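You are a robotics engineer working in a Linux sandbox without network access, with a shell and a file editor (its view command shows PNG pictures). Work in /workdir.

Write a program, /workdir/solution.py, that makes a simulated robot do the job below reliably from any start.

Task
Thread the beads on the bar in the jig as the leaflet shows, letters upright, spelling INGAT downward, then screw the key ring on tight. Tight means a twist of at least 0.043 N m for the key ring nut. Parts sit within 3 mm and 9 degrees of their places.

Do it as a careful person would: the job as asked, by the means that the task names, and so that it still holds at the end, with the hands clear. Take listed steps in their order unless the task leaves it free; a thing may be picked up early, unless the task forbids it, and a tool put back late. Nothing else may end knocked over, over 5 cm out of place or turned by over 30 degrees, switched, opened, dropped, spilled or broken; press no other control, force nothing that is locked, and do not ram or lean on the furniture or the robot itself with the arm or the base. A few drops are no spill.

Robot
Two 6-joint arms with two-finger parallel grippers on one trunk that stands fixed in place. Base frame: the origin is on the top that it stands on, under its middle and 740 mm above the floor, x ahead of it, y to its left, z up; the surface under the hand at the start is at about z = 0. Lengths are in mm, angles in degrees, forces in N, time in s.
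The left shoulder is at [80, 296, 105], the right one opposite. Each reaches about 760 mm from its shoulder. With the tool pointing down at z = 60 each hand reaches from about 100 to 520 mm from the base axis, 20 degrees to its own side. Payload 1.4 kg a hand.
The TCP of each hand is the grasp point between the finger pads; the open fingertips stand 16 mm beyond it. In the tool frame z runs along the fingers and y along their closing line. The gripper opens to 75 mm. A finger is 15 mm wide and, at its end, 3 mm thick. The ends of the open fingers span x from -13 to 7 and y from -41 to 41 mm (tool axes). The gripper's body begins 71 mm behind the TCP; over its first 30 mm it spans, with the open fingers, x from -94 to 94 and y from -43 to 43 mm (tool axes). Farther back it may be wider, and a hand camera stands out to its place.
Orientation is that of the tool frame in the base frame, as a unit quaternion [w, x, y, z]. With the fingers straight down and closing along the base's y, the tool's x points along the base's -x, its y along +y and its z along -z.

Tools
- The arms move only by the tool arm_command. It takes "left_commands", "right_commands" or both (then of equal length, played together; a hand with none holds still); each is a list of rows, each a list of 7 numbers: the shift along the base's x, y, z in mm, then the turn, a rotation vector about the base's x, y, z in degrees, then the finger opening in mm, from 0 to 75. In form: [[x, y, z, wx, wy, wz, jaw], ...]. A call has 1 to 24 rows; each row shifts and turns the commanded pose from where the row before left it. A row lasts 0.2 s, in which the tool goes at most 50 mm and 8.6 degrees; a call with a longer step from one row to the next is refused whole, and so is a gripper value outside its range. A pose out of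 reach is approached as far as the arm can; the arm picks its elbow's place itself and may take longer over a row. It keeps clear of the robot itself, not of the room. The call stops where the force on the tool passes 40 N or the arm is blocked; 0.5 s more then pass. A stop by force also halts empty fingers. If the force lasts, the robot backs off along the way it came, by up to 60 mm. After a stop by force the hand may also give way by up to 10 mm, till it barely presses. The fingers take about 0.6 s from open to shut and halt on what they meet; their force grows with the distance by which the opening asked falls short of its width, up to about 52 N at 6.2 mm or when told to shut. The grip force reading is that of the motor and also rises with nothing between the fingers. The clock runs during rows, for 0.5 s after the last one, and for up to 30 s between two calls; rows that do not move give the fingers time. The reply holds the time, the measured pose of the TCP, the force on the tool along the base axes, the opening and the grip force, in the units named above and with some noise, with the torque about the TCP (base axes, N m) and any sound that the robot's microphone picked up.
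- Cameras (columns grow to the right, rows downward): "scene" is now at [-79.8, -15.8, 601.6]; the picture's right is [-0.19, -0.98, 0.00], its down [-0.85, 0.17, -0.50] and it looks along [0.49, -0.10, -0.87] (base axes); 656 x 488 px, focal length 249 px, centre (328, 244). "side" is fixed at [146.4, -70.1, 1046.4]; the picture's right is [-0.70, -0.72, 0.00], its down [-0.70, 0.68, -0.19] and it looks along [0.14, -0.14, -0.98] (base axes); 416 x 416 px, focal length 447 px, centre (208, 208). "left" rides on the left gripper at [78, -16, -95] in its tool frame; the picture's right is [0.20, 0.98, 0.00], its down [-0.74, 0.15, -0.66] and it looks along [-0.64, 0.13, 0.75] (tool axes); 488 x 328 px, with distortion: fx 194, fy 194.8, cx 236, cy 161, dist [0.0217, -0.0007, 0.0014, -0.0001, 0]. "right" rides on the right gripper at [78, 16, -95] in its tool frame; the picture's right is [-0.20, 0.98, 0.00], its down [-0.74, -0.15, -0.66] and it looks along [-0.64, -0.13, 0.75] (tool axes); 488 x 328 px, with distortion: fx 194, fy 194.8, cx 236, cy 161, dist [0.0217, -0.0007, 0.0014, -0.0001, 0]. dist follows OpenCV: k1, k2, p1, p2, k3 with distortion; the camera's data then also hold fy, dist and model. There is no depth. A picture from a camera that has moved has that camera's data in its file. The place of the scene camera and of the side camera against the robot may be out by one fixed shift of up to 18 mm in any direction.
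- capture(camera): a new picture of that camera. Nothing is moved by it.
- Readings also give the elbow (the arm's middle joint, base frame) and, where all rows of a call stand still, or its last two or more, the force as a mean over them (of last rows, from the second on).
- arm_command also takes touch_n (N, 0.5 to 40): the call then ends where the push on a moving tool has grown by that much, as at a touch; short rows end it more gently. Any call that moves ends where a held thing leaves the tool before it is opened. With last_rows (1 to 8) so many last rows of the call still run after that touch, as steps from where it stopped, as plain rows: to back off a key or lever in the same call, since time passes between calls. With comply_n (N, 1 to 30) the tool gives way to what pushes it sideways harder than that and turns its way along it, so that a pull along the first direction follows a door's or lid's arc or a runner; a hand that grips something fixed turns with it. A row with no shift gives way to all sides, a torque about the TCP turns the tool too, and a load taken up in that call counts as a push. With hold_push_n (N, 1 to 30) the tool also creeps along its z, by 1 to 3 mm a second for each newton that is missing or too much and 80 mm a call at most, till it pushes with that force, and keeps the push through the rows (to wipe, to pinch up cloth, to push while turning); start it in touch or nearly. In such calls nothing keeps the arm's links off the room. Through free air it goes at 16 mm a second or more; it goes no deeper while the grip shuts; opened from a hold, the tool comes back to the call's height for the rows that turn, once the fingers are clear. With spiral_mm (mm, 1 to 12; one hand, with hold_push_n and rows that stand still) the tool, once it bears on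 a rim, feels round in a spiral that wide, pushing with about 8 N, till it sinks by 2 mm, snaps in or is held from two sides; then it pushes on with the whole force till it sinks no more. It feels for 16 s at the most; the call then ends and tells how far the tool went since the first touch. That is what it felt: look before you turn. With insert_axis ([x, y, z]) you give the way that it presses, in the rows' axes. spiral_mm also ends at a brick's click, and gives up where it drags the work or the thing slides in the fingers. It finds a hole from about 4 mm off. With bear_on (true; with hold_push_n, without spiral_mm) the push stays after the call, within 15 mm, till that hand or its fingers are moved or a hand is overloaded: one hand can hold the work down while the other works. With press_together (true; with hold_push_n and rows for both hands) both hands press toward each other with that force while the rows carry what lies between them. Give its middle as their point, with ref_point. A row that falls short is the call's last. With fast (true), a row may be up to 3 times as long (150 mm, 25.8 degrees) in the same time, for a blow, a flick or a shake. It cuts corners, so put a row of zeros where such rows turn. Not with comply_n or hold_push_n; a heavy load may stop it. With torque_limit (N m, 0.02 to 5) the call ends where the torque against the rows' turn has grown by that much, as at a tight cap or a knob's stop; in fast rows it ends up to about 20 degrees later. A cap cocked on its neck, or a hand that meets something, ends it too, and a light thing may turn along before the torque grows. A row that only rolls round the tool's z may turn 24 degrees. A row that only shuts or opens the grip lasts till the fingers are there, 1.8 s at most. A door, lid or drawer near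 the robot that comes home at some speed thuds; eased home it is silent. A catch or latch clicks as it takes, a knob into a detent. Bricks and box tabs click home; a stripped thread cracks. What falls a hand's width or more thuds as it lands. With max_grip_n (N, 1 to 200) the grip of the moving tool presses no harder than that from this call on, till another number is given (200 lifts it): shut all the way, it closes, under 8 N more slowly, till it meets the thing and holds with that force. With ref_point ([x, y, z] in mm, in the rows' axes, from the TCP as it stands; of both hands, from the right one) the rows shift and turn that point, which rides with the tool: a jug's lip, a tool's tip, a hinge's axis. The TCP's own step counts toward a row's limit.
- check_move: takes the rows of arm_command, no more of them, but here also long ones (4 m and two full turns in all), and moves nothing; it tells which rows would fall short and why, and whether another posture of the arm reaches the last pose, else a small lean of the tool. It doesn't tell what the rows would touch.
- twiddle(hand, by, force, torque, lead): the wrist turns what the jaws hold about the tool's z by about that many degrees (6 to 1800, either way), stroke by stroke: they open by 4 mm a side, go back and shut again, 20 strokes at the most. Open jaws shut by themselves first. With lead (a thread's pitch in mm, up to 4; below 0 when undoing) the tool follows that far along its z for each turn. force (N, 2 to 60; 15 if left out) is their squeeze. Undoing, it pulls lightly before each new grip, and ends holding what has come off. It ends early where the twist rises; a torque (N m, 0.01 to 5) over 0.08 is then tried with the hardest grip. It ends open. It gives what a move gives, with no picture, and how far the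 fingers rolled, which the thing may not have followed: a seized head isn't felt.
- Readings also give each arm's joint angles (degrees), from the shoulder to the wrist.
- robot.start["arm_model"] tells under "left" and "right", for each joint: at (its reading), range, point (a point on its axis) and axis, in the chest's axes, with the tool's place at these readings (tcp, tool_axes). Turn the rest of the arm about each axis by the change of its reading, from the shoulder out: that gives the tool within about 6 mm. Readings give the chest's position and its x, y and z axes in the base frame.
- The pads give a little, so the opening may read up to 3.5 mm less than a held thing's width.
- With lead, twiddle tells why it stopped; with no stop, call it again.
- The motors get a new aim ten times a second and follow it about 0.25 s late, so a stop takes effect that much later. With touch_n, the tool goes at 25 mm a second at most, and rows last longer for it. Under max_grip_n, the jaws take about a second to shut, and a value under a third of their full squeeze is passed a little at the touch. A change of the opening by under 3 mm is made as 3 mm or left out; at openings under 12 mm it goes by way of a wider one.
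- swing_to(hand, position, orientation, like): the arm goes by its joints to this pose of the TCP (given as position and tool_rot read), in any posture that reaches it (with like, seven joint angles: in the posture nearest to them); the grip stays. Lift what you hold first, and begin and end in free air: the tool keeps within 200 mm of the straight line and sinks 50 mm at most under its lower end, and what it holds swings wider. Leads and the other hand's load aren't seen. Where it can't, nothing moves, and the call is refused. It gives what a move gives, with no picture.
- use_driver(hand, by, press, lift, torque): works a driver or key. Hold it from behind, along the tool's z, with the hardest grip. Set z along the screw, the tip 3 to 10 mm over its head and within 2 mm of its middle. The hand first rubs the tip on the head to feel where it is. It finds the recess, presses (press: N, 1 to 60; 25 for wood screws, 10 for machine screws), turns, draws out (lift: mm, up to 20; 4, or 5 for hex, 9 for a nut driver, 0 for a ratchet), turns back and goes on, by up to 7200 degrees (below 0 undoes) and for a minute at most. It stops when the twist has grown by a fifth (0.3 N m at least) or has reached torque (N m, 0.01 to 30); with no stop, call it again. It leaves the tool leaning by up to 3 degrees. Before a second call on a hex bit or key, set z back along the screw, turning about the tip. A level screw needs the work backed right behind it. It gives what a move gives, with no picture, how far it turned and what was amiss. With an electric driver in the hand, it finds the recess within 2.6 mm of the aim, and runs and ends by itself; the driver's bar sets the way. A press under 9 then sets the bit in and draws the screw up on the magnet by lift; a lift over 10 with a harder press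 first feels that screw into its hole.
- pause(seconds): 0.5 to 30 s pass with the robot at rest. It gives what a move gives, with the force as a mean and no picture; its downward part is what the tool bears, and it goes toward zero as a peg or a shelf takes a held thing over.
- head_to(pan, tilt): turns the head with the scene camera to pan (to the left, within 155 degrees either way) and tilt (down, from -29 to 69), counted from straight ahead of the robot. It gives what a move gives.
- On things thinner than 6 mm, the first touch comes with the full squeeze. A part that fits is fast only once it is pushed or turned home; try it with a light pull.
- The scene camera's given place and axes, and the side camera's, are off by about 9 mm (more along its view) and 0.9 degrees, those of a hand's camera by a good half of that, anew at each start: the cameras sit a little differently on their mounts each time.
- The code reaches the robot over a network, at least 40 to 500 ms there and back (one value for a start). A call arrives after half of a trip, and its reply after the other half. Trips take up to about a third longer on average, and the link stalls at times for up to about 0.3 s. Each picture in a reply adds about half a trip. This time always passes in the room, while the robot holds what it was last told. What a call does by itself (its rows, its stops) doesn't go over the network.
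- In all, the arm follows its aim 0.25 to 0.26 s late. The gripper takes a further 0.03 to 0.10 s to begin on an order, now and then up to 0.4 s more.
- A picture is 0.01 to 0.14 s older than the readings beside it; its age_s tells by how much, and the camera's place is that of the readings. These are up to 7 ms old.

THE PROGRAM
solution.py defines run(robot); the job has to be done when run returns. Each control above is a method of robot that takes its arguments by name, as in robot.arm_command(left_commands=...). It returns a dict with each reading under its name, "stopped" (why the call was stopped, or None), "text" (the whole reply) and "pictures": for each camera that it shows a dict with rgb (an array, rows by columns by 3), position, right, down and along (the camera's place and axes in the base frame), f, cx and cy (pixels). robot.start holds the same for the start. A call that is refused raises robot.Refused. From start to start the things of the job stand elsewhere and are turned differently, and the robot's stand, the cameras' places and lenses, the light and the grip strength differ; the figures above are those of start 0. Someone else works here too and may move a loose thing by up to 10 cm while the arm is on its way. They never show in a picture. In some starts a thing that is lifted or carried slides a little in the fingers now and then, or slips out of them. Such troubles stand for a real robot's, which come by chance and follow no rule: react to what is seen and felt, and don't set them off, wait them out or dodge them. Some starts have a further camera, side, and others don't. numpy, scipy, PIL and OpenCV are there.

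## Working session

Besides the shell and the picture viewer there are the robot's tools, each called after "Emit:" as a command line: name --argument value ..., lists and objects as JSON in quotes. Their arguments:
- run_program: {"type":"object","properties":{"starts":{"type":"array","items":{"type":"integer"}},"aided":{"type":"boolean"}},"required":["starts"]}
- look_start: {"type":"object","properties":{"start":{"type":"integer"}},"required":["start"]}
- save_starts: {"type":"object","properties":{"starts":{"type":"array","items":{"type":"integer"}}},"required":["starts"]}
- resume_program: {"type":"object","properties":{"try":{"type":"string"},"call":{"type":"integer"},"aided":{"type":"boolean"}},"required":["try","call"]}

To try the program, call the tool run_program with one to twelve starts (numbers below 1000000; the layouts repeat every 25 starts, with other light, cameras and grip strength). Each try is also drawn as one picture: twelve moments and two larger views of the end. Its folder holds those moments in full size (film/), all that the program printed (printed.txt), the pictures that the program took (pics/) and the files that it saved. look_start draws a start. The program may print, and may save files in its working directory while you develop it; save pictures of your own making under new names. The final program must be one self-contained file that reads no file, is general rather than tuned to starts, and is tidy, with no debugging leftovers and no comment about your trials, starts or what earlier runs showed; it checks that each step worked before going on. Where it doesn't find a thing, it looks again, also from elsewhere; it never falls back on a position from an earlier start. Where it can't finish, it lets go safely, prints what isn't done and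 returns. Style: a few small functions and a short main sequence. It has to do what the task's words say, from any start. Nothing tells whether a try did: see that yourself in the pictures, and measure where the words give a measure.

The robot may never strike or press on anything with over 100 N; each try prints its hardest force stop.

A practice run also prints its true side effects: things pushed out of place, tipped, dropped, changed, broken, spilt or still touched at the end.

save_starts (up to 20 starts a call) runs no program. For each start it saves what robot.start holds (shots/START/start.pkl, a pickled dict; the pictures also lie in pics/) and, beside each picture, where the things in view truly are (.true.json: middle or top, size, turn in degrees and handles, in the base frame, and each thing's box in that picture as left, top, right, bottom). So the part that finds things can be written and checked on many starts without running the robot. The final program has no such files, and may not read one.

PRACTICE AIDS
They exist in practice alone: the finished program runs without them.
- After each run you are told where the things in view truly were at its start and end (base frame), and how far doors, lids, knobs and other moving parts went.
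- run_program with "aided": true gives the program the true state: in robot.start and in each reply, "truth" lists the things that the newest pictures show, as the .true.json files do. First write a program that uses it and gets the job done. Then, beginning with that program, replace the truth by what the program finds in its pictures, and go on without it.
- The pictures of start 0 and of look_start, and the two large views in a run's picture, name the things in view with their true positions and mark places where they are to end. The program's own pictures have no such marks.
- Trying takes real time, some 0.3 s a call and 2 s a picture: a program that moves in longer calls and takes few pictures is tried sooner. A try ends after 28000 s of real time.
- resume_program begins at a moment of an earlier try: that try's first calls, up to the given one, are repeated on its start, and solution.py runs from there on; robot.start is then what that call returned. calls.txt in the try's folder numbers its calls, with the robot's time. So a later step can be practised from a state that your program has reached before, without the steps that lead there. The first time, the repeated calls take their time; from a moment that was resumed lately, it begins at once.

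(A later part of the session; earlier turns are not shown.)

```bash
cd /workdir && cat src/60_bench.py src/65_find.py src/70_plan.py src/80_handle.py src/85_screw.py src/90_main.py
```

```text
# ---------------------------------------------------------------- the bench and ways across it

class Bench:
    """What stands where, and how the arms keep clear of it."""

    def __init__(self, robot):
        self.robot = robot
        scene = View(robot.start["pictures"]["scene"])
        self.board, _ = find_board(scene)
        scene.pose = inv(self.board) @ scene.pose
        self.leaflet = find_leaflet(scene)
        self.arms = sorted((Arm(robot, side, self.board) for side in ("left", "right")),
                           key=lambda arm: norm(arm.stand[:2, 3] - BAR))
        self.parts, self.threaded = [Part(*one) for one in CHARM + SPARES], 0
        self.dice = np.random.default_rng(0)

    def gaps(self, points, arm, but=None):
        """The distances from points to all that an arm must not touch, but for one part."""
        post = apply(moved(arm.stand, arm.errors[0]) @ inv(arm.foot), np.zeros(3))[:2]
        other = self.arms[arm is self.arms[0]]
        x, y, z = np.moveaxis(apply(inv(self.leaflet), points), -1, 0)
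        lean = np.arctan2(LEAFLET_DEPTH, LEAFLET_HEIGHT)
        gaps = [np.maximum.reduce([z * np.sin(lean) - y * np.cos(lean), abs(x) - LEAFLET_HALF - 5,
                                   z - LEAFLET_HEIGHT, y - LEAFLET_BACK + 0.2 * z]) - 4,
                WALL - points[..., 1],
                box_gap(points, [*BAR, 0], [*JIG_HALF, JIG_TOP]),
                pole_gap(points, CUSHION, 11, 18), pole_gap(points, post, 55, 25),
                pole_gap(points, post, 36, 700), pole_gap(points, other.stand[:2, 3], 70, 130),
                pole_gap(points, BAR, 10, FOOT_TOP + BEAD * min(self.threaded, 7))]
        if but != "bar":
            gaps.append(pole_gap(points, BAR, *((13, KEY_RING_TOP) if self.threaded > 7 else (3, BAR_TOP))))
        balls = [part.balls() for part in self.parts if part is not but and part.pose is not None]
        centres, radii = (np.concatenate(both) for both in zip(other.balls(other.q, other.jaw), *balls))
        apart = cdist(points.reshape(-1, 3), centres) - radii
        return np.minimum.reduce(gaps + [apart.min(1).reshape(points.shape[:-1])])

    def clearance(self, arm, q, jaw, but=None):
        """The room around an arm at joint angles; at a part, its fingertips may go low."""
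        centres, radii = arm.balls(q, jaw)
        below = np.minimum(centres[..., 2], box_gap(centres, 0, [*BOARD_HALF, BOARD_TOP])) - radii
        below[..., :8] = 4 * below[..., :8] + 8 if but else below[..., :8] - 15
        return np.minimum(self.gaps(centres, arm, but) - radii, below).min(-1)

    def travel(self, arm, goal):
        """Moves an arm to joint angles, by way of up to two others where things are between."""
        if leeway(goal) < -3:
            raise Trouble("out of the %s arm's reach" % arm.side)
        jaw = max(arm.jaw, arm.opening)
        ends = np.array([arm.q, goal])
        ends_room = self.clearance(arm, ends, jaw) - 2

        def lack(stops):
            q = np.linspace(stops[:, :-1], stops[:, 1:], 14, axis=2).reshape(len(stops), -1, 6)
            far = norm(tool_of(q)[..., None, :3, 3] - tool_of(ends)[:, :3, 3], axis=-1)
            need = np.minimum(arm.margin(), (ends_room + 0.15 * far).min(-1))
            return np.maximum(need - self.clearance(arm, q, jaw), 0).max(1)

        routes = ends[None]
        for vias in (1, 1, 2, 2, 2, 2, 0):
            lacks = lack(routes)
            if lacks.min() == 0:
                break
            if not vias:
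                raise Trouble("no free way for the %s arm" % arm.side)
            shares = np.sort(self.dice.random((80, vias, 1)), 1).round(1)
            between = arm.q + shares * (goal - arm.q) + self.dice.random((80, 1, 1)) * (
                [0, -30, 0, -10, 0, 0] + self.dice.normal(size=(80, vias, 6)) * [10, 15, 15, 15, 10, 15])
            between = np.clip(between, LOW_STOP + 4, HIGH_STOP - 4)
            routes = np.insert(np.tile(ends, (80, 1, 1)), [1] * vias, between, 1)
        route = routes[(abs(np.diff(routes, axis=1)).sum((1, 2)) + 1e6 * (lacks > 0)).argmin()]
        if not arm.send(np.repeat(route[1:], 2, 0)[:-1]):
            raise Trouble("the %s arm was stopped: %s" % (arm.side, arm.stopped))

    def ease(self, arm, tools, jaw, but=None):
        """How comfortably an arm takes poses of its tool; below zero where it cannot."""
        q = arm.joints(tools)
        ease = np.minimum(leeway(q), 8)
        some = ease > 0
        if some.any():
            ease[some] = np.minimum(ease[some], self.clearance(arm, q[some], jaw, but) - 1)
        return ease

    def viewpoint(self, arm, spot, far):
        """Joint angles from which an arm's camera sees a spot from above, at least so far off."""
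        heading, pitch, side, farther = self.dice.uniform([-60, 0, -15, 1], [60, 50, 15, 2.2], (800, 4)).T
        rots = spin(Z, arm.heading(spot) + heading) @ spin(Y, -pitch) @ spin(X, side) @ DOWN
        cameras = arm.camera(pose(rots))
        sights = cameras[:, :3, :3] @ [0, -0.3, 0.95]
        q = arm.joints(pose(rots, spot - cameras[:, :3, 3] - sights * far * farther[:, None]))
        blocked = self.gaps(spot - sights[:, None] * span(30, 140, 10)[:, None], arm).min(1) < 9
        cost = 100 * farther + pitch + 0.1 * abs(q - arm.q).sum(1) + 80 * blocked
        for best in np.argsort(cost):
            if leeway(q[best]) > 3 and self.clearance(arm, q[best], 75) > arm.margin():
                return q[best]
        raise Trouble("the %s arm cannot look there" % arm.side)

    def look(self, arm):
        """A picture by an arm's camera, with its colours, and with where bare board and table show."""
        view = arm.look()
        feet = [one.stand[:2, 3] for one in self.arms]
        things = [block(JIG_HALF + 1, JIG_TOP + 1) + [*BAR, 0],
                  block([9, 9], FOOT_TOP + BEAD * self.threaded) + [*BAR, 0],
                  apply(self.leaflet, [[x, share * LEAFLET_DEPTH - 3, share * LEAFLET_HEIGHT]
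                                       for x in (-LEAFLET_HALF - 5, LEAFLET_HALF + 5) for share in (0, 1)])]
        view.clutter = np.any([view.hidden] + [view.covered(thing) for thing in things], 0)
        view.board = view.covered(block(BOARD_HALF - 1, BOARD_TOP)[1::2]) & ~view.clutter
        view.table = ~view.covered(block(BOARD_HALF + 1, BOARD_TOP)) & ~view.clutter
        view.logs = cv2.GaussianBlur(np.log(view.rgb + 5), (0, 0), 0.6)
        red, green, blue = np.moveaxis(view.logs, -1, 0)
        tint = red - green + 1j * (blue - green)
        if view.fixed:
            arm.balance = np.median(tint[view.board].real) + 1j * np.median(tint[view.board].imag)
        view.tint = (tint - arm.balance).astype(np.complex64)
        ratios = [view.tint / one + 1e-6 for one in TINTS.values()]
        unlike = [abs(np.angle(ratio)) + 0.3 * abs(np.log(abs(ratio))) for ratio in ratios]
        view.colours = np.array(list(TINTS))[np.argmin(unlike, 0)]
        return view

    def look_at(self, arm, spot, far):
        self.travel(arm, self.viewpoint(arm, np.asarray(spot, float), far))
        return self.look(arm)


# ---------------------------------------------------------------- finding the parts

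SURVEY = [(0, -20), (-70, -60), (-220, -60), (-220, 60), (-70, 60), (70, 60), (220, 60), (220, -60), (70, -60)]


def calibrate(bench, arm, spots):
    """Looks at spots on the board, so that the arm learns its errors; gives the views."""
    arm.jaw, views = 75.0, []
    for count, spot in enumerate(spots * 3):
        with suppress(Trouble):
            views.append(bench.look_at(arm, [*spot, 0], 230 if arm.fixes else 300))
            if count + 1 >= len(spots) and len(arm.fixes) > 3:
                arm.tips = find_fingertips(arm.brightest)
                arm.calibrate()
                return [view for view in views + [bench.look(arm)] if view.fixed]
    raise Trouble("the %s hand's camera does not find the board's grid" % arm.side)


def locate(bench, part, views):
    """Sets a part's pose if it shows in one of the views."""
    rivals = [[*CUSHION, 15]] + [apply(one.pose, Z * height) for one in bench.parts for height in (0, RING_HEIGHT)
                                 if one is not part and one.pose is not None and one.colour not in TINTS]
    found = sorted((blob for view in views for blob in blobs(view, part)), key=lambda blob: -blob[0])
    if part.colour not in TINTS:
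        found = [blob for blob in found if norm(rivals - blob[1], axis=1).min() > 13]
    best = 0.3
    for _, place, view in found[:2 if part.colour in TINTS else 8]:
        sighted = sighting(view, part, place)
        guess = fit(part, place, [sighted], bench.dice)
        if support(part, guess, sighted) > best:
            best, part.sightings = support(part, guess, sighted), []
            part.put(guess)
    return best > 0.3


def survey(bench):
    views = calibrate(bench, bench.arms[0], SURVEY)
    for part in sorted(bench.parts, key=lambda part: part.shape != "nut"):
        locate(bench, part, views)


def examine(bench, part, view):
    """Fits a part's pose to a new view and the earlier ones; tells whether it is still there."""
    sighted = sighting(view, part, part.pose[:3, 3])
    sightings = part.sightings[:1] + [sighted]
    found = fit(part, part.pose[:3, 3], sightings, bench.dice)
    if support(part, found, sighted) < 0.15:
        return False
    part.put(found)
    part.sightings = sightings
    return True


def find(bench, part):
    """Gets a close look at a part, from above; where it is not, searches in ever wider circles."""
    last = np.zeros(3) if part.pose is None else part.pose[:3, 3]
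    spots = lattice(span(-360, 360, 120), [-170, -60, 50, 130], [0])
    spots = [last * [1, 1, 0]] + sorted(spots, key=lambda spot: norm(spot - last))
    for spot in spots:
        with suppress(Trouble):
            for _ in range(3):
                if part.pose is None:
                    break
                view, part.sightings = bench.look_at(bench.arms[0], part.pose[:3, 3], 150), []
                if examine(bench, part, view):
                    return
                part.pose = None
                locate(bench, part, [view])
            part.pose = None
            locate(bench, part, [bench.look_at(bench.arms[0], spot, 250)])
    raise Trouble("the %s is not to be found" % part.name)


# ---------------------------------------------------------------- planning

Plan = namedtuple("Plan", "ease grasp jaw end threads", defaults=[-np.inf, None, None, None, False])
NEXT_PITCHES = ([15, 20, 25], [-45, 55], [-135, 140])
HOVER = 40 * Z
SPARE, EASY = 13, 2


def reach_ease(bench, arm, part, tools, jaw):
    """How easily an arm comes down to poses with its fingers around a part."""
    ease = np.full(tools.shape[:-2], -99.0)
    for rise in (0, 0.5, 1):
        some = (tools[..., 2, 2] < -0.4) & (abs(tools[..., 2, 1]) < 0.6) & ((ease > 0) | (rise == 0))
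        if some.any():
            now = bench.ease(arm, shifted(tools[some], rise * HOVER), jaw, part)
            ease[some] = np.minimum(now, ease[some]) if rise else now
    return ease - 20 * abs(tools[..., 2, 1])


def plan_threading(bench, arm, part):
    """The best way to take an upright part to the bar's tip."""
    if part.pose[2, 2] < 0.999:
        return Plan()
    jaw = part.width + SPARE
    grasps = part.grasps(span(20, 25, 5) if part.shape == "nut" else span(10, 35, 5))
    taking = reach_ease(bench, arm, part, part.pose @ grasps, jaw)
    step = {"cube": 90, "flower": 60}.get(part.shape, 30)
    ends = pose(spin(Z, np.arange(0, 360, step)), [*BAR, BAR_TOP + 7])
    tools = ends[:, None] @ grasps
    giving = np.minimum(*(bench.ease(arm, shifted(tools, rise * Z), jaw, "bar") for rise in (16, -7)))
    ease = np.minimum(taking, giving)
    end, grasp = np.unravel_index((ease - 9 * abs(grasps[:, 2, 0])).argmax(), ease.shape)
    return Plan(ease[end, grasp], grasps[grasp], jaw, ends[end], True)


def free_spots(bench, arm, part):
    """Roomy places on the board, near to the arm that threads and within this arm's reach."""
    spots = lattice(span(-240, 240, 20), span(-85, 85, 17), [BOARD_TOP + 7])
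    far, main = (norm(spots[:, :2] - one.stand[:2, 3], axis=1) for one in (arm, bench.arms[0]))
    room = np.minimum(bench.gaps(spots, arm, part), norm(spots[:, :2] - BAR, axis=1) - 50)
    worth = np.minimum(room, 45) - 0.1 * abs(main - 320) - 0.2 * np.maximum(far - 400, 0)
    return spots[np.argsort(worth + bench.dice.normal(0, 4, len(spots)))[-14:]]


def plan_setting_down(bench, arm, part, grasps, taking, jaw, flips):
    """The best move to a pose on the board that is at most so many flips from upright."""
    picked, pitch = lattice(np.flatnonzero(taking > (EASY if taking.max() > EASY else 0)), span(-40, 45, 5)).T
    if not len(picked):
        return Plan()
    grasps, taking = grasps[picked.astype(int)], taking[picked.astype(int)]
    rests, tipping = part.resting(facing(0 * pitch, pitch) @ inv(grasps))
    chance = 8.0 ** -part.flips(rests) * ((tipping < 16) & (part.flips(rests) <= flips)) + 1e-9
    tries = bench.dice.choice(len(pitch), 1500, p=chance / chance.sum())
    places = bench.dice.choice(free_spots(bench, arm, part), len(tries))
    heading = arm.heading(places) + bench.dice.uniform(-115, 115, len(tries))
    grasps, tipping = grasps[tries], tipping[tries]
    ends = shifted(part.grounded(facing(heading, pitch[tries], places) @ inv(grasps)), 0.7 * Z)
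    ease = np.minimum(taking[tries], reach_ease(bench, arm, part, ends @ grasps, jaw))
    rests, worth = part.resting(ends)[0], ease - 200
    for count, pitches in enumerate(NEXT_PITCHES):
        some = np.flatnonzero((part.flips(rests) == count) & (ease > 0))
        some = some[np.argsort(0.2 * tipping[some] - ease[some])[:40]]
        if len(some):
            tools = rests[some, None] @ part.grasps(pitches)
            then = reach_ease(bench, bench.arms[0], part, tools, part.width + SPARE).max(1)
            worth[some] = (ease[some] + then - 0.2 * tipping[some] - 30 * count
                           - 70 * (np.minimum(ease[some], then - 1) < EASY))
    best = worth.argmax()
    return Plan(ease[best], grasps[best], jaw, ends[best])


def plan_moving(bench, arm, part):
    """The best way to take a part by its sides and set it down nearer to upright."""
    jaw = part.width + SPARE
    grasps = part.grasps(span(-175, 180, 5))
    grasps = grasps[abs((part.pose @ grasps)[:, 2, 1]) < 0.35]
    grasps = np.vstack([grasps, inv(part.pose) @ shifted(part.pose @ grasps, 3 * Z)])
    taking = reach_ease(bench, arm, part, part.pose @ grasps, jaw) - np.repeat([0, 3], len(grasps) // 2)
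    return plan_setting_down(bench, arm, part, grasps, taking, jaw, part.flips(part.pose))


def plan_pinching(bench, arm, part):
    """The best way to pinch a part that is hard to get at from any side, and move it to more room."""
    pitch, aside, higher = lattice(span(-40, 45, 5), [-4, 0, 4], [0, 3]).T
    best = (-np.inf,)
    for heading in range(0, 360, 10):
        along, across = spin(Z, heading).T[:2]
        points = part.points @ part.pose[:3, :3].T
        reach = points[abs(points @ along) < 8] @ across
        middle = part.pose[:3, 3] + across * (reach.max() + reach.min()) / 2
        tools = facing(heading + 0 * pitch, pitch, middle + np.outer(aside, along) + np.outer(higher, Z))
        jaw = np.ptp(reach) + SPARE - 4
        taking = reach_ease(bench, arm, part, tools, jaw) - abs(aside) / 4 - higher / 3
        askew = 1 - abs(across @ part.pose[:3, :3]).max()
        if taking.max() - 5 * askew > best[0] and (part.shape != "nut" or askew < 0.02):
            best = taking.max() - 5 * askew, inv(part.pose) @ tools, taking, jaw
    return plan_setting_down(bench, arm, part, *best[1:], 2) if best[1:] else Plan()


def best_plan(bench, arm, part):
    """The most direct plan that is easy enough, or else the easiest."""
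    plans = []
    for planner in (plan_threading, plan_moving, plan_pinching):
        plans.append(planner(bench, arm, part))
        if plans[-1].ease > EASY:
            break
    return max(plans, key=lambda plan: plan.ease)
# ---------------------------------------------------------------- handling

AROUND, OVER_TIP, ON_BAR, ON_GROUND = np.array([[1.2, 1.2, 1, 2.5, 2.5, 4], [0.8, 0.8, 2.5, 4, 4, 6],
                                                [1, 1, 1.5, 3, 3, 5], [4, 4, 1, 3, 3, 6]])


def spot(bench, arm, part, expected):
    """Takes a picture; gives the pose in which a part shows near to the one expected, in the tool's frame."""
    view = bench.look(arm)
    sighted = sighting(view, part, expected()[:3, 3])
    seen = aligned(part, expected(), sighted, 3)
    if support(part, seen, sighted) < 0.1:
        raise Trouble("the %s is not where it should be" % part.name)
    return seen, sighted


def approach(bench, arm, part, plan):
    """Brings the open fingers over a part; tells whether the plan still suits what shows from there."""
    planned, arm.jaw = part.pose, plan.jaw
    bench.travel(arm, arm.joints(shifted(planned @ plan.grasp, HOVER)))
    if not examine(bench, part, bench.look(arm)):
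        raise Trouble("the %s has moved" % part.name)
    miss = change(planned, part.pose)
    return norm(miss[:3]) < 6 and (norm(miss[3:]) < 12 or part.shape == "round" and norm((part.pose - planned)[:3, 2]) < 0.2)


def take(bench, arm, part, plan):
    """Comes down on a part, grips it and lifts it."""
    arm.glide(shifted(part.pose @ plan.grasp, 8 * Z))
    seen, _ = spot(bench, arm, part, lambda: part.pose)
    if norm((seen - part.pose)[:3, 3]) > 4:
        raise Trouble("the %s has moved" % part.name)
    arm.settle(seen @ plan.grasp, AROUND)
    held = inv(arm.tool()) @ seen
    held[:3, :3] = turn(np.degrees(np.cross(held[:3, :3] @ plan.grasp[:3, 1], Y))) @ held[:3, :3]
    held[1, 3] = inv(plan.grasp)[1, 3]
    opening = arm.grip(0)
    if not arm.holds() or plan.threads and abs(opening + 0.6 - part.width) > 1.5:
        raise Trouble("the fingers do not close well on the %s" % part.name)
    arm.load, arm.held, part.pose = part, held, None
    if not arm.glide(shifted(arm.tool(), HOVER)):
        raise Trouble("the %s did not come up" % part.name)


def check_load(bench, arm):
    """Looks at the part in the fingers; gives by how much it has slid."""
    if not arm.holds():
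        raise Trouble("the %s slipped out" % arm.load.name)
    seen, _ = spot(bench, arm, arm.load, lambda: arm.tool() @ arm.held)
    before, arm.held = arm.held, inv(arm.tool()) @ seen
    arm.held[1, 3] = before[1, 3]
    return norm((arm.held - before)[:3, 3])


def release(arm, jaw, rise):
    arm.grip(jaw)
    arm.load = None
    arm.glide(shifted(arm.tool(), rise * Z))


def set_down(bench, arm, plan):
    part = arm.load
    bench.travel(arm, arm.joints(shifted(plan.end, HOVER) @ inv(arm.held)))
    with suppress(Trouble):
        check_load(bench, arm)
    end = shifted(part.grounded(plan.end @ plan.grasp @ arm.held), 0.7 * Z)
    arm.glide(shifted(end, 6 * Z) @ inv(arm.held))
    bench.look(arm)
    arm.settle(end, ON_GROUND, arm.held)
    part.pose = None
    part.put(part.resting(arm.tool() @ arm.held)[0])
    release(arm, plan.jaw, HOVER[2])


def thread(bench, arm, plan):
    """Slips the part in the fingers over the bar's tip and lets it go."""
    part, tip, bottom = arm.load, shifted(plan.end, -7 * Z), pose(at=-7 * Z)
    bench.travel(arm, arm.joints(shifted(plan.end, 16 * Z) @ inv(arm.held)))
    for _ in range(2):
        check_load(bench, arm)
        arm.settle(shifted(tip, 4 * Z), OVER_TIP, arm.held @ bottom)
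    depths = (2, 4.5) if part.shape == "nut" else (2, 12)
    for depth in depths:
        arm.settle(shifted(tip, -depth * Z), ON_BAR, arm.held @ bottom, tries=3)
    check_load(bench, arm)
    if (arm.tool() @ arm.held @ bottom)[2, 3] > BAR_TOP - 0.55 * depths[-1]:
        raise Trouble("the %s does not go on the bar" % part.name)
    if part.shape != "nut":
        release(arm, plan.jaw, 28)
    bench.threaded += 1


def free_hand(bench, arm):
    """After a mishap, puts down what a hand holds and takes it up out of the way."""
    part = arm.load
    if part and arm.holds():
        arm.glide(shifted(arm.tool(), 25 * Z))
        jaw = arm.opening + SPARE
        plan = plan_setting_down(bench, arm, part, inv(arm.held)[None], np.array([8.0]), jaw, 2)
        with suppress(Trouble):
            return set_down(bench, arm, plan)
    if part:
        part.put(part.resting(arm.tool() @ arm.held)[0])
    release(arm, max(arm.jaw, 30), 25)


def fetch(bench, arm, part):
    """Takes a part one step on: to a better pose or onto the bar. Tells whether there was a way."""
    for _ in range(3):
        plan = best_plan(bench, arm, part)
        if plan.ease <= 0:
            raise Trouble("there is no way to take the " + part.name)
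        if approach(bench, arm, part, plan):
            take(bench, arm, part, plan)
            return (thread if plan.threads else set_down)(bench, arm, plan)


def bring_on_bar(bench, part):
    arm, before, last = bench.arms[0], bench.threaded, "there is no way to take it"
    for _ in range(16):
        find(bench, part)
        try:
            fetch(bench, arm, part)
        except Trouble as trouble:
            last = trouble
            free_hand(bench, arm)
        if bench.threaded > before:
            return
    raise Trouble(last)


# ---------------------------------------------------------------- screwing

THREAD_PITCH, STROKE, NUT_JAW = 0.7, 130, 38
TIGHT = 0.12


def around_nut(arm, angles, height):
    return facing(arm.heading(BAR) + angles, 22 + 0 * angles, [*BAR, height])


def twist(arm):
    """The torque that the hand reads about the bar."""
    return arm.robot.pause(seconds=0.5)[arm.side + "_torque"][2]


def screw_tight(bench, arm):
    """Turns the nut on the bar's tip clockwise, stroke by stroke, till it resists."""
    height, angles = BAR_TOP + 3, span(STROKE / 2, -STROKE / 2, 6.5)
    for _ in range(40):
        arm.grip(NUT_JAW)
        arm.load = None
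        now = turn_of(arm.tool() @ inv(around_nut(arm, 0.0, height)))[2]
        arm.send(arm.joints(around_nut(arm, span(now, angles[0], 6.5), height + 0.5)))
        bench.look(arm)
        arm.settle(around_nut(arm, angles[0], height) @ pose(at=HOLD), ON_BAR, pose(at=HOLD))
        if not 11 < arm.grip(0, 10) < 25:
            raise Trouble("the fingers find no key ring on the bar")
        if not arm.send(arm.joints(around_nut(arm, angles, height)), torque_limit=0.15):
            if twist(arm) > TIGHT:
                return release(arm, NUT_JAW, 55)
        height = max(height - THREAD_PITCH * STROKE / 360, FOOT_TOP + 7 * BEAD + 8)
    raise Trouble("the key ring does not get tight")


# ---------------------------------------------------------------- the job

def run(robot):
    bench = Bench(robot)
    try:
        survey(bench)
        for part in bench.parts[:len(CHARM)]:
            bring_on_bar(bench, part)
        screw_tight(bench, bench.arms[0])
        print("The beads are on the bar and the key ring is tight.")
    except (Trouble, robot.Refused) as trouble:
        left = ["thread the " + part.name for part in bench.parts[bench.threaded:len(CHARM)]]
        print("Not done: %s (%s)." % (", ".join(left + ["tighten the key ring"]), trouble))
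        with suppress(Trouble, robot.Refused):
            free_hand(bench, bench.arms[0])
```

```bash
cd /workdir && cat an.py ds2.py h1.py h3.py dev/harness.py dev/full.py dev/cheat.py; ls runs
```

```text
exec(open('/workdir/lib.py').read())
from tools import *
import os,time,sys
np.set_printoptions(precision=1,suppress=True,linewidth=200)
KEYS=['red','purple','blue','green','yellow','pink','white','key','orange','teal']
class Run(Replay):
    def __init__(s,run):
        super().__init__(run);s.name=run;s.T=[];T={}
        for i,(n,k,r) in enumerate(s.log):
            if r.get('truth'): T=dict(T,**{t['name']:dict(t,i=i) for t in r['truth']})
            s.T.append(T)
        s.calls=[n for n in s.notes if n[1]=='call'];s.looks={n[0]:n for n in s.notes if n[1]=='look'}
    def B(s,i):
        b=s.T[i]['bead board'];return inv(pose(spin(Z,b['yaw']),[*b['centre'][:2],0]))
    def true(s,i,name):
        t=[t for n,t in s.T[i].items() if n.split()[0]==name.split()[0]]
        if not t: return None
        t=t[0];return dict(at=apply(s.B(i),np.array(t['centre'])),yaw=(t['yaw']-s.T[i]['bead board']['yaw']),tilt=t['tilt'],age=i-t['i'])
    def view(s,i):
        _,_,side,cam,tool,opening,fixed=s.looks[i][:7]
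        v=View(s.pic(i));v.pose=inv(tool)@cam
        v.hide(RAIL)
        for sg in (1,-1): v.hide((FINGER+Y*opening/2)*[1,sg,1])
        v.pose,v.fixed,v.tool,v.opening,v.side=cam,fixed,tool,opening,side
        return v
    def err(s,i,name,P):
        t=s.true(i,name)
        if P is None or t is None: return 'none'
        c=apply(P,Z*12.6*(name=='key ring'));tilt=np.degrees(np.arccos(np.clip(P[2,2],-1,1)))
        m={'red':60,'key':180}.get(name.split()[0],90)
        yaw=(np.degrees(np.arctan2(P[1,0],P[0,0]))-t['yaw']+m/2)%m-m/2
        return f"e{c-t['at']} tilt {tilt:.0f}/{t['tilt']} dyaw {yaw:.0f}"+(f" age{t['age']}" if t['age'] else '')
    def show(s,lo=0,hi=1e9,only=None):
        for n in s.calls:
            i,_,f,i0,before,after,r,exc,cpu=n
            if not lo<=i<=hi or only and f not in only: continue
            part=[x for x in after if isinstance(x,dict) and 'name' in x];arm=[x for x in after if isinstance(x,dict) and 'side' in x]
            fx='' if i not in s.looks else ('F' if s.looks[i][6] else 'u')
            o=f'{i0}-{i}{fx} {f} '
            if f=='spot': o+=part[0]['name']+' '+(s.err(i,part[0]['name'],r[0]) if r else '')
            elif f=='best_plan': o+=f"ease {r[0]:.1f} threads {r[4]} jaw {r[2]}" if r else ''
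            elif f=='check_load': a=arm[0];o+=f"{r and round(r,1)} held {a['held'][:3,3]} "+s.err(i,a['load'],a['tool']@a['held'])
            elif part and f in('examine','locate','find','approach'): o+=f"{part[0]['name']} {r} {part[0]['pose'][:3,3] if part[0]['pose'] is not None else ''} "+s.err(i,part[0]['name'],part[0]['pose'])
            elif f=='take': o+=f"opening {arm[0]['opening']}"
            elif f=='twist': o+=str(r)
            print(o,exc or '')
    def crop(s,i,at=None,half=50,k=3):
        v=s.view(i);im=v.rgb.astype(np.uint8)
        if at is None: return im
        c=v.pixels(at).round().astype(int);im=np.pad(im,((200,200),(200,200),(0,0)));c=np.clip(c,-100,[580,420])+200
        return up(im[c[1]-half:c[1]+half,c[0]-half:c[0]+half],k)
SPEC=dict(zip(KEYS,CHARM+SPARES))
PARTS={k:Part(*s) for k,s in SPEC.items()}
class FakeArm:
    def __init__(s,v): s.v=v;s.balance=0;s.side=v.side
    def look(s): return s.v
def bench_of(R):
    if 'bench' not in R.__dict__: R.bench=Bench(R)
    return R.bench
def full_view(R,i):
    b=bench_of(R);b.threaded=sum(1 for n in R.calls if n[2]=='thread' and not n[7] and n[0]<i)
    v=R.view(i);a=FakeArm(v)
    if not v.fixed:
        js=[j for j in R.looks if j<i and R.looks[j][6] and R.looks[j][2]==v.side]
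        if js: a.balance=full_view(R,js[-1]).balance
    v=b.look(a);v.balance=a.balance;return v
def zoom(v,img,at,half=32,k=4):
    c=np.clip(v.pixels(at).round().astype(int),-100,[580,420])+200
    if img.ndim==2: img=np.dstack([np.clip(127+127*img,0,255)]*3)
    im=np.pad(img.astype(np.uint8),((200,200),(200,200),(0,0)))
    return up(im[c[1]-half:c[1]+half,c[0]-half:c[0]+half],k)
if __name__=='__main__':
    a=sys.argv;Run(a[1]).show(int(a[2]) if a[2:] else 0,int(a[3]) if a[3:] else 1e9,a[4].split(',') if a[4:] else None)
from an import *
import glob
def build():
    out=[]
    for run in sorted(glob.glob('runs/0[12][0-9]_*')):
        run=run[5:]
        if run<'018' or run[:3]=='021' or not os.path.exists(f'runs/{run}/log.pkl'): continue
        R=Run(run)
        if 'bead board' not in R.T[-1]: continue
        for i,L in R.looks.items():
            if 'bead board' not in R.T[i]: continue
            cam=L[3];v=None
            for key in KEYS:
                t=R.true(i,key)
                if t is None or t['age']: continue
                loc=apply(inv(cam),t['at']);px=loc[:2]/loc[2]*194+[236,161]
                if not((px>12)&(px<[476,316])).all(): continue
                if v is None: v=R.view(i)
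                px=v.pixels(t['at']).astype(int).clip(0,[487,327])
                hand=norm(apply(inv(L[4]),t['at'])-HOLD)<(22 if key=='key' else 10) and L[5]<20
                out.append(dict(run=run,i=i,key=key,far=norm(loc),fixed=L[6],hand=hand,bar=norm(t['at'][:2]-BAR)<6,hid=v.hidden[max(px[1]-4,0):px[1]+5,max(px[0]-4,0):px[0]+5].mean(),opening=L[5],**t))
    pickle.dump(out,open('tmp/ds2.pkl','wb'))
_R={}
def run_of(n):
    if n not in _R: _R[n]=Run(n)
    return _R[n]
def view_of(d): return full_view(run_of(d['run']),d['i'])
def samples(key=None,lo=0,hi=1e9,f=lambda d:True,n=None,seed=0):
    D=[d for d in pickle.load(open('tmp/ds2.pkl','rb')) if (key is None or d['key'] in key.split(',')) and lo<=d['far']<=hi and f(d)]
    if n and len(D)>n: D=[D[k] for k in sorted(np.random.default_rng(seed).choice(len(D),n,False))]
    return D
ground_=lambda d: not d['hand'] and not d['bar'] and d['at'][2]<32 and d['hid']<0.3 and d['fixed']
if __name__=='__main__':
    build()
    for k in KEYS: print(k,len(samples(k,0,200,ground_)),len(samples(k,200,400,ground_)),len(samples(k,f=lambda d:d['hand'])))
from ds2 import *
import glob
rng=np.random.default_rng(0);keys=sys.argv[1].split(',');res={};bad=[]
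for run in sorted(glob.glob('runs/020_*'))+['runs/019_start10','runs/019_start7']:
    R=run_of(run[5:])
    for n in R.calls:
        if n[2]!='check_load' or n[7]: continue
        i=n[0];a=n[5][1];key=a['load'].split()[0];t=R.true(i,key)
        if key not in keys or t['age']: continue
        p=PARTS[key];T=a['tool'];P=T@a['held'];c=12.6*Z*(key=='key');P=shifted(P,t['at']-apply(P,c))
        tilt=np.degrees(np.arccos(P[2,2]));dt=min(abs(tilt-t['tilt']),abs(180-tilt-t['tilt']) if p.reversible else 999)
        if run[5:8]=='019' and dt>8: continue
        v=full_view(R,i);way=Z-T[2,1]*T[:3,1];way/=norm(way)
        E=shifted(P,way*rng.uniform(-2,5));s=sighting(v,p,E[:3,3],True);F=aligned(p,E,s,way,T[:3,1]);d=change(P,F)
        r=(d[:3]@way,d[:3]@T[:3,1],norm(d[3:]),dt,support(p,F,s),contrast(p,F[None],v)[0],t['at'][2]);res.setdefault(key,[]).append(r)
        if abs(r[0])>1.8 or abs(r[2]-dt)>14:
            im=zoom(v,255*(v.rgb/255)**.7,P[:3,3],24,3).copy();cc=v.pixels(P[:3,3]).round()
            for Q,col in((P,(0,255,0)),(F,(255,0,0))): cv2.line(im,*[tuple(((v.pixels(apply(Q,z*Z))-cc+24.5)*3).astype(int)) for z in(0,7)],col,1)
            bad.append((im,f'{run[-3:]}:{i} {r[0]:.1f} {r[2]:.0f}/{dt:.0f}'))
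for k,r in res.items():
    r=np.array(r);np.set_printoptions(precision=2);print(k,len(r),'slide med/mad',np.median(r[:,0]).round(2),(1.48*np.median(abs(r[:,0]-np.median(r[:,0])))).round(2),'y',r[:,1].mean().round(2),'roll',np.percentile(r[r[:,3]<8,2],[50,90,100]),'supp',np.percentile(r[:,4],[0,10,50]),'contr',np.percentile(r[:,5],[0,10,50]))
print(len(bad))
if bad: montage([b[0] for b in bad[:50]],10,'m',[b[1] for b in bad[:50]])
from ds2 import *
ims=[];p0=None
for spec in sys.argv[1:]:
    run,i=spec.split(':');i=int(i);R=run_of('020_start'+run)
    n=[n for n in R.calls if n[2]=='check_load' and n[0]==i][0];a=n[5][1];key=a['load'].split()[0];t=R.true(i,key)
    p=PARTS[key];T=a['tool'];P=T@a['held'];c=12.6*Z*(key=='key');P=shifted(P,t['at']-apply(P,c));v=full_view(R,i);k=7
    cc=v.pixels(P[:3,3]).round();s=sighting(v,p,P[:3,3],True);ar,ed=shown(p,P[None],v)
    ims.append(zoom(v,255*(v.rgb/255)**.7,P[:3,3],18,k))
    im=zoom(v,s[1][...,2]/2,P[:3,3],18,k).copy();px=((v.pixels(apply(P,p.points))-cc+18.5)*k).astype(np.int32)
    for q,w in zip(px,ed[0]):
        if w>0.2: cv2.circle(im,tuple(q),1+int(w>.6),(255,0,0),-1)
    ims.append(im);print(key,ed.sum().round(),end=' ')
montage(ims,6,'m')
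import pickle, time, traceback
np.set_printoptions(precision=2,suppress=True,linewidth=170)
class Log:
    def __init__(s,robot): s.r=robot; s.start=robot.start; s.Refused=robot.Refused; s.log=[('start',{},robot.start)]; s.notes=[]; s.truth={}; s.see(robot.start)
    def see(s,r):
        for t in r.get('truth') or []: s.truth[t['name']]=t
    def __getattr__(s,n):
        def f(**k):
            r=getattr(s.r,n)(**k); s.log.append((n,k,r)); s.see(r); return r
        return f
    def note(s,*a): s.notes.append((len(s.log)-1,)+a)
    def save(s):
        for i,(n,k,r) in enumerate(s.log):
            if i and r.get('pictures'):
                r['pictures']={c:{a:b for a,b in p.items() if a!='rgb'} for c,p in r['pictures'].items()}
        pickle.dump((s.log,s.notes),open('log.pkl','wb'))
job=run
def run(robot):
    r=Log(robot)
    try: main(r)
    except Exception: traceback.print_exc()
    finally: r.save()
def tcp_pose(heading,tilt,at,side=0): return pose(spin(Z,heading)@spin(Y,-tilt)@spin(X,side)@DOWN,at)
def true_pose(robot,name):
    b=robot.truth['bead board'];B=pose(spin(Z,b['yaw']),[*b['centre'][:2],0]);t=robot.truth[name]
    return inv(B)@pose(spin(Z,t['yaw']),t['centre'])
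def say(a,tag):
    r=a.reply;s=a.side
    print(tag,'tcp',a.tool()[:3,3],'jaw',r[s+'_opening'],r[s+'_gripper_force'],'F',r[s+'_ft_force'],'T',r[s+'_torque'],r['stopped'],[l for l in r['text'].split('\n') if not l.split(':')[0] in r and l.strip()][:3])
def outward(a,at):
    o=np.asarray(at)[:2]-a.stand[:2,3];return np.degrees(np.arctan2(o[1],o[0]))
def calib(b,a):
    h=outward(a,BAR);R=spin(Z,h);bar=np.r_[BAR,0]
    for dh,tilt,side,o,s,z in [(0,28,0,-20,0,205),(35,30,0,-10,0,195),(-35,30,0,-10,30,195),(0,20,15,-60,-50,175),(0,20,-15,-70,50,175),(0,40,0,-70,0,210)]:
        b.travel(a,a.joints(tcp_pose(h+dh,tilt,bar+R@[o,s,z],side)));a.look()
    a.tips=find_fingertips(a.brightest);a.calibrate();a.look()
_look=Arm.look
def _noted(self,*a,**k):
    v=_look(self,*a,**k);self.robot.note('look',self.side,v.pose,self.tool(),self.opening,v.fixed);return v
Arm.look=_noted
def checkpoint(robot,b,tag):
    b.robot=None
    for a in b.arms: a.robot=None
    st=dict(b.__dict__,arms=[dict(a.__dict__,eye=dict(a.eye.__dict__,rgb=None,grey=None,hidden=None),brightest=a.brightest.astype(np.float16),reply={k:v for k,v in a.reply.items() if k!='pictures'}) for a in b.arms],parts=[p.__dict__ for p in b.parts],truth=robot.truth)
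    for k in list(st):
        if k in('views',): st[k]=[]
    pickle.dump(st,open(f'ck_{tag}.pkl','wb'));print('ck',tag,len(robot.log)-1,end=' ')
    b.robot=robot
    for a in b.arms: a.robot=robot
def restore(robot,blob):
    import base64,zlib
    st=pickle.loads(zlib.decompress(base64.b64decode(blob)))
    def make(c,d): o=c.__new__(c);o.__dict__.update(d);return o
    robot.truth.update(st.pop('truth'))
    b=make(Bench,st);b.robot=robot;b.parts=[make(Part,p) for p in b.parts];b.arms=[make(Arm,a) for a in b.arms]
    for a in b.arms: a.robot=robot;a.eye=make(View,a.eye);a.brightest=a.brightest.astype(np.float32)
    return b

import functools
EV=[]
def plain(x):
    if isinstance(x,Part): return dict(name=x.name,pose=x.pose)
    if isinstance(x,Arm): return dict(side=x.side,tool=x.tool(),held=x.held,q=x.q,opening=x.opening,load=x.load and x.load.name)
    if isinstance(x,Plan): return tuple(x)
    if isinstance(x,(np.ndarray,float,int,bool,str,np.floating,np.bool_)): return x
    if isinstance(x,tuple): return tuple(map(plain,x))
def traced(name):
    f=globals()[name]
    @functools.wraps(f)
    def g(*a,**k):
        R=ROBOT[0];i=len(R.log)-1;before=[plain(x) for x in a];t=time.process_time()
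        try:
            r=f(*a,**k);R.note('call',name,i,before,[plain(x) for x in a],plain(r),None,time.process_time()-t);return r
        except Exception as e:
            R.note('call',name,i,before,[plain(x) for x in a],None,repr(e),time.process_time()-t);raise
    globals()[name]=g
for n in 'survey locate examine find spot approach take check_load set_down thread free_hand best_plan bring_on_bar screw_tight twist'.split(): traced(n)
ROBOT=[None]
def main(robot):
    ROBOT[0]=robot;job(robot)
    print('calls',len(robot.log),'troubles',[(n[0],n[2],n[7][8:-1]) for n in robot.notes if n[1]=='call' and n[7] and n[2] in('approach','take','set_down','thread','find','screw_tight','free_hand')])

import functools
EV=[]
def plain(x):
    if isinstance(x,Part): return dict(name=x.name,pose=x.pose)
    if isinstance(x,Arm): return dict(side=x.side,tool=x.tool(),held=x.held,q=x.q,opening=x.opening,load=x.load and x.load.name)
    if isinstance(x,Plan): return tuple(x)
    if isinstance(x,(np.ndarray,float,int,bool,str,np.floating,np.bool_)): return x
    if isinstance(x,tuple): return tuple(map(plain,x))
def traced(name):
    f=globals()[name]
    @functools.wraps(f)
    def g(*a,**k):
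        R=ROBOT[0];i=len(R.log)-1;before=[plain(x) for x in a];t=time.process_time()
        try:
            r=f(*a,**k);R.note('call',name,i,before,[plain(x) for x in a],plain(r),None,time.process_time()-t);return r
        except Exception as e:
            R.note('call',name,i,before,[plain(x) for x in a],None,repr(e),time.process_time()-t);raise
    globals()[name]=g

def truly(part):
    R=ROBOT[0];t=[t for n,t in R.truth.items() if n.split()[0]==part.name.split()[0]]
    if not t: return None
    t=t[0];return true_pose(R,t['name'])@pose(spin(X,t['tilt']))@pose(at=-12.6*Z*(part.shape=='nut'))
def locate(bench,part,views,_f=locate):
    if part.colour in TINTS: return _f(bench,part,views)
    P=truly(part)
    if P is not None: part.put(P)
    return P is not None
def examine(bench,part,view,_f=examine):
    if part.colour in TINTS: return _f(bench,part,view)
    P=truly(part)
    if norm((P-part.pose)[:3,3])>20: return False
    part.put(P);return True
def spot(bench,arm,part,expected):
    view=bench.look(arm);P=truly(part);E=expected();c=12.6*Z*(part.shape=='nut')
    d=apply(P,c)-apply(E,c)
    return shifted(E,d*(norm(d)>1.5)),None
for n in 'survey locate examine find spot approach take check_load set_down thread free_hand best_plan bring_on_bar screw_tight twist'.split(): traced(n)
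ROBOT=[None]
def main(robot):
    ROBOT[0]=robot;job(robot)
    print('calls',len(robot.log),'troubles',[(n[0],n[2],n[7][8:-1]) for n in robot.notes if n[1]=='call' and n[7] and n[2] in('approach','take','set_down','thread','find','screw_tight','free_hand')])
002_start1
004_start1
005_start2
005_start7
005_start9
006_start1
006_start2
007_start2
008_start2
009_start10
010_start10
011_start10
012_start10
013_start10
014_start10
015_start10
016_start10
017_start10
018_start0
018_start1
018_start12
018_start14
018_start15
018_start2
018_start20
018_start23
018_start5
018_start6
018_start8
018_start9
019_start10
019_start7
020_start100
020_start101
020_start102
020_start103
020_start104
020_start105
020_start106
020_start108
020_start109
020_start112
020_start114
020_start115
021_start101
021_start108
022_start101
022_start108
023_start108
024_start108
025_start108
```

View /workdir/start0/pics/000_scene.png

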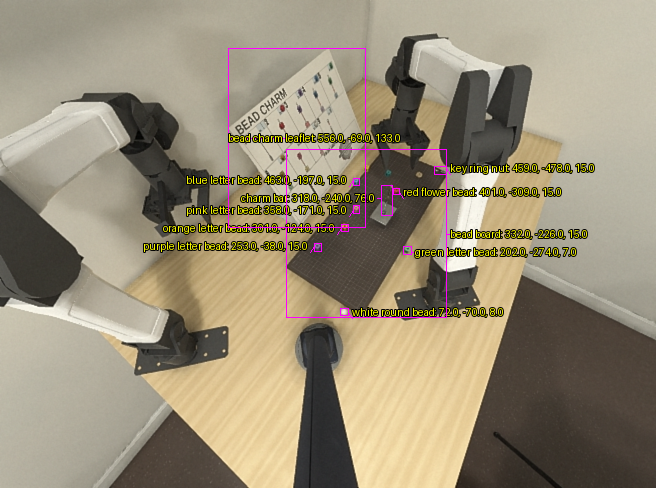

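```bash
cd /workdir && cat tools.py v11.py v8.py mk.sh; ls runs/020_start101 | head; ls shots | head -40 | tr '\n' ' '
```

```text
import pickle, json, numpy as np, cv2, glob
def load(i): return pickle.load(open(f'/workdir/shots/{i}/start.pkl','rb'))
def truth(i):
    d={}
    for f in glob.glob(f'/workdir/shots/{i}/pics/*.true.json'):
        for t in json.load(open(f))['things']: d[t['name']]=t
    return d
def save(name,rgb): cv2.imwrite(f'/workdir/tmp/{name}.png',np.ascontiguousarray(rgb[...,::-1]))
def up(im,k): return cv2.resize(im,None,fx=k,fy=k,interpolation=cv2.INTER_CUBIC)
def rd(p): return cv2.imread(p)[...,::-1].copy()
def montage(ims,cols,name,labels=None):
    h=max(i.shape[0] for i in ims); w=max(i.shape[1] for i in ims)
    rows=(len(ims)+cols-1)//cols
    out=np.zeros((rows*h,cols*w,3),np.uint8)
    for k,i in enumerate(ims):
        y,x=k//cols*h,k%cols*w
        out[y:y+i.shape[0],x:x+i.shape[1]]=i
        if labels: cv2.putText(out,str(labels[k]),(x+3,y+14),0,0.5,(255,255,0),1)
    save(name,out)
class Replay:
    """Feeds a logged run's replies back to a program."""
    class Refused(Exception): pass
    def __init__(s,run):
        s.dir=f'/workdir/runs/{run}'; s.log,s.notes=pickle.load(open(s.dir+'/log.pkl','rb')); s.start=s.log[0][2]; s.i=0
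        fs=sorted((f for f in glob.glob(s.dir+'/pics/*.png') if not f.split('/')[-1].startswith('000')),key=lambda f:int(f.split('/')[-1].split('_')[0]))
        s.files=dict(zip([i for i,l in enumerate(s.log) if i and l[2].get('pictures')][::-1],fs[::-1]))
    def pic(s,i):
        r=s.log[i][2];(c,p),=r['pictures'].items()
        return dict(p,rgb=rd(s.files[i]))
    def __getattr__(s,n):
        def f(**k):
            s.i+=1;m,_,r=s.log[s.i];assert m==n,(m,n,s.i)
            if r.get('pictures'): r=dict(r,pictures={list(r['pictures'])[0]:s.pic(s.i)})
            return r
        return f
from ds2 import *
key=sys.argv[1];D=samples(key,int(sys.argv[2]),int(sys.argv[3]),ground_,int(sys.argv[4]));a=[]
for d in D:
    v=view_of(d);h=int(30*150/d['far']*(1 if key=='key' else .6));a+=[cv2.resize(zoom(v,x,d['at'],h,2),(120,120),interpolation=cv2.INTER_CUBIC) for x in(255*(v.rgb/255)**.7,likeness(v,PARTS[key],d['far']))]
montage(a,12,'m',[x for d in D for x in(d['run'][2:3]+d['run'][9:]+':%d'%d['i'],d['tilt'])])
from an import *
import glob
ims=[];lab=[]
for key,name in(('white','white bead'),('key','key ring')):
  for run in sorted(glob.glob('runs/020_*'))+['runs/019_start10','runs/019_start7']:
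    R=Run(run[5:]);c=[n for n in R.calls if n[2]=='check_load' and [x for x in n[5] if isinstance(x,dict) and 'side' in x][0]['load']==name and n[0] in R.looks]
    hi=[n[0] for n in c if R.looks[n[0]][4][2,3]>120];lo=[n[0] for n in c if R.looks[n[0]][4][2,3]<120]
    for i in lo[-1:]+hi[:1]+hi[2:3]:
        v=R.view(i);im=zoom(v,255*(v.rgb/255)**0.7,apply(v.tool,HOLD-(Z*8 if key=='key' else 0)),28,3);ims.append(im);lab.append(f'{run[-3:]}:{i}')
montage(ims,9,'m',lab)
#!/bin/bash
cd /workdir; cat src/*.py > lib.py
if [ -n "$1" ]; then cat lib.py dev/harness.py dev/$1.py > solution.py; fi
if [ -n "$2" ]; then python3 -c "
import base64,zlib,sys
print('BLOB=%r'%base64.b64encode(zlib.compress(open('$2','rb').read())))" >> solution.py; fi
calls.txt
film
film.png
log.pkl
pics
printed.txt
solution.py
0 1 10 12 13 14 15 16 17 19 2 20 21 22 23 24 25 26 3 36 4 5 6 7 8 9 
```

```bash
cd /workdir && ./mk.sh && python3 v8.py
```

```text
(no output)
```

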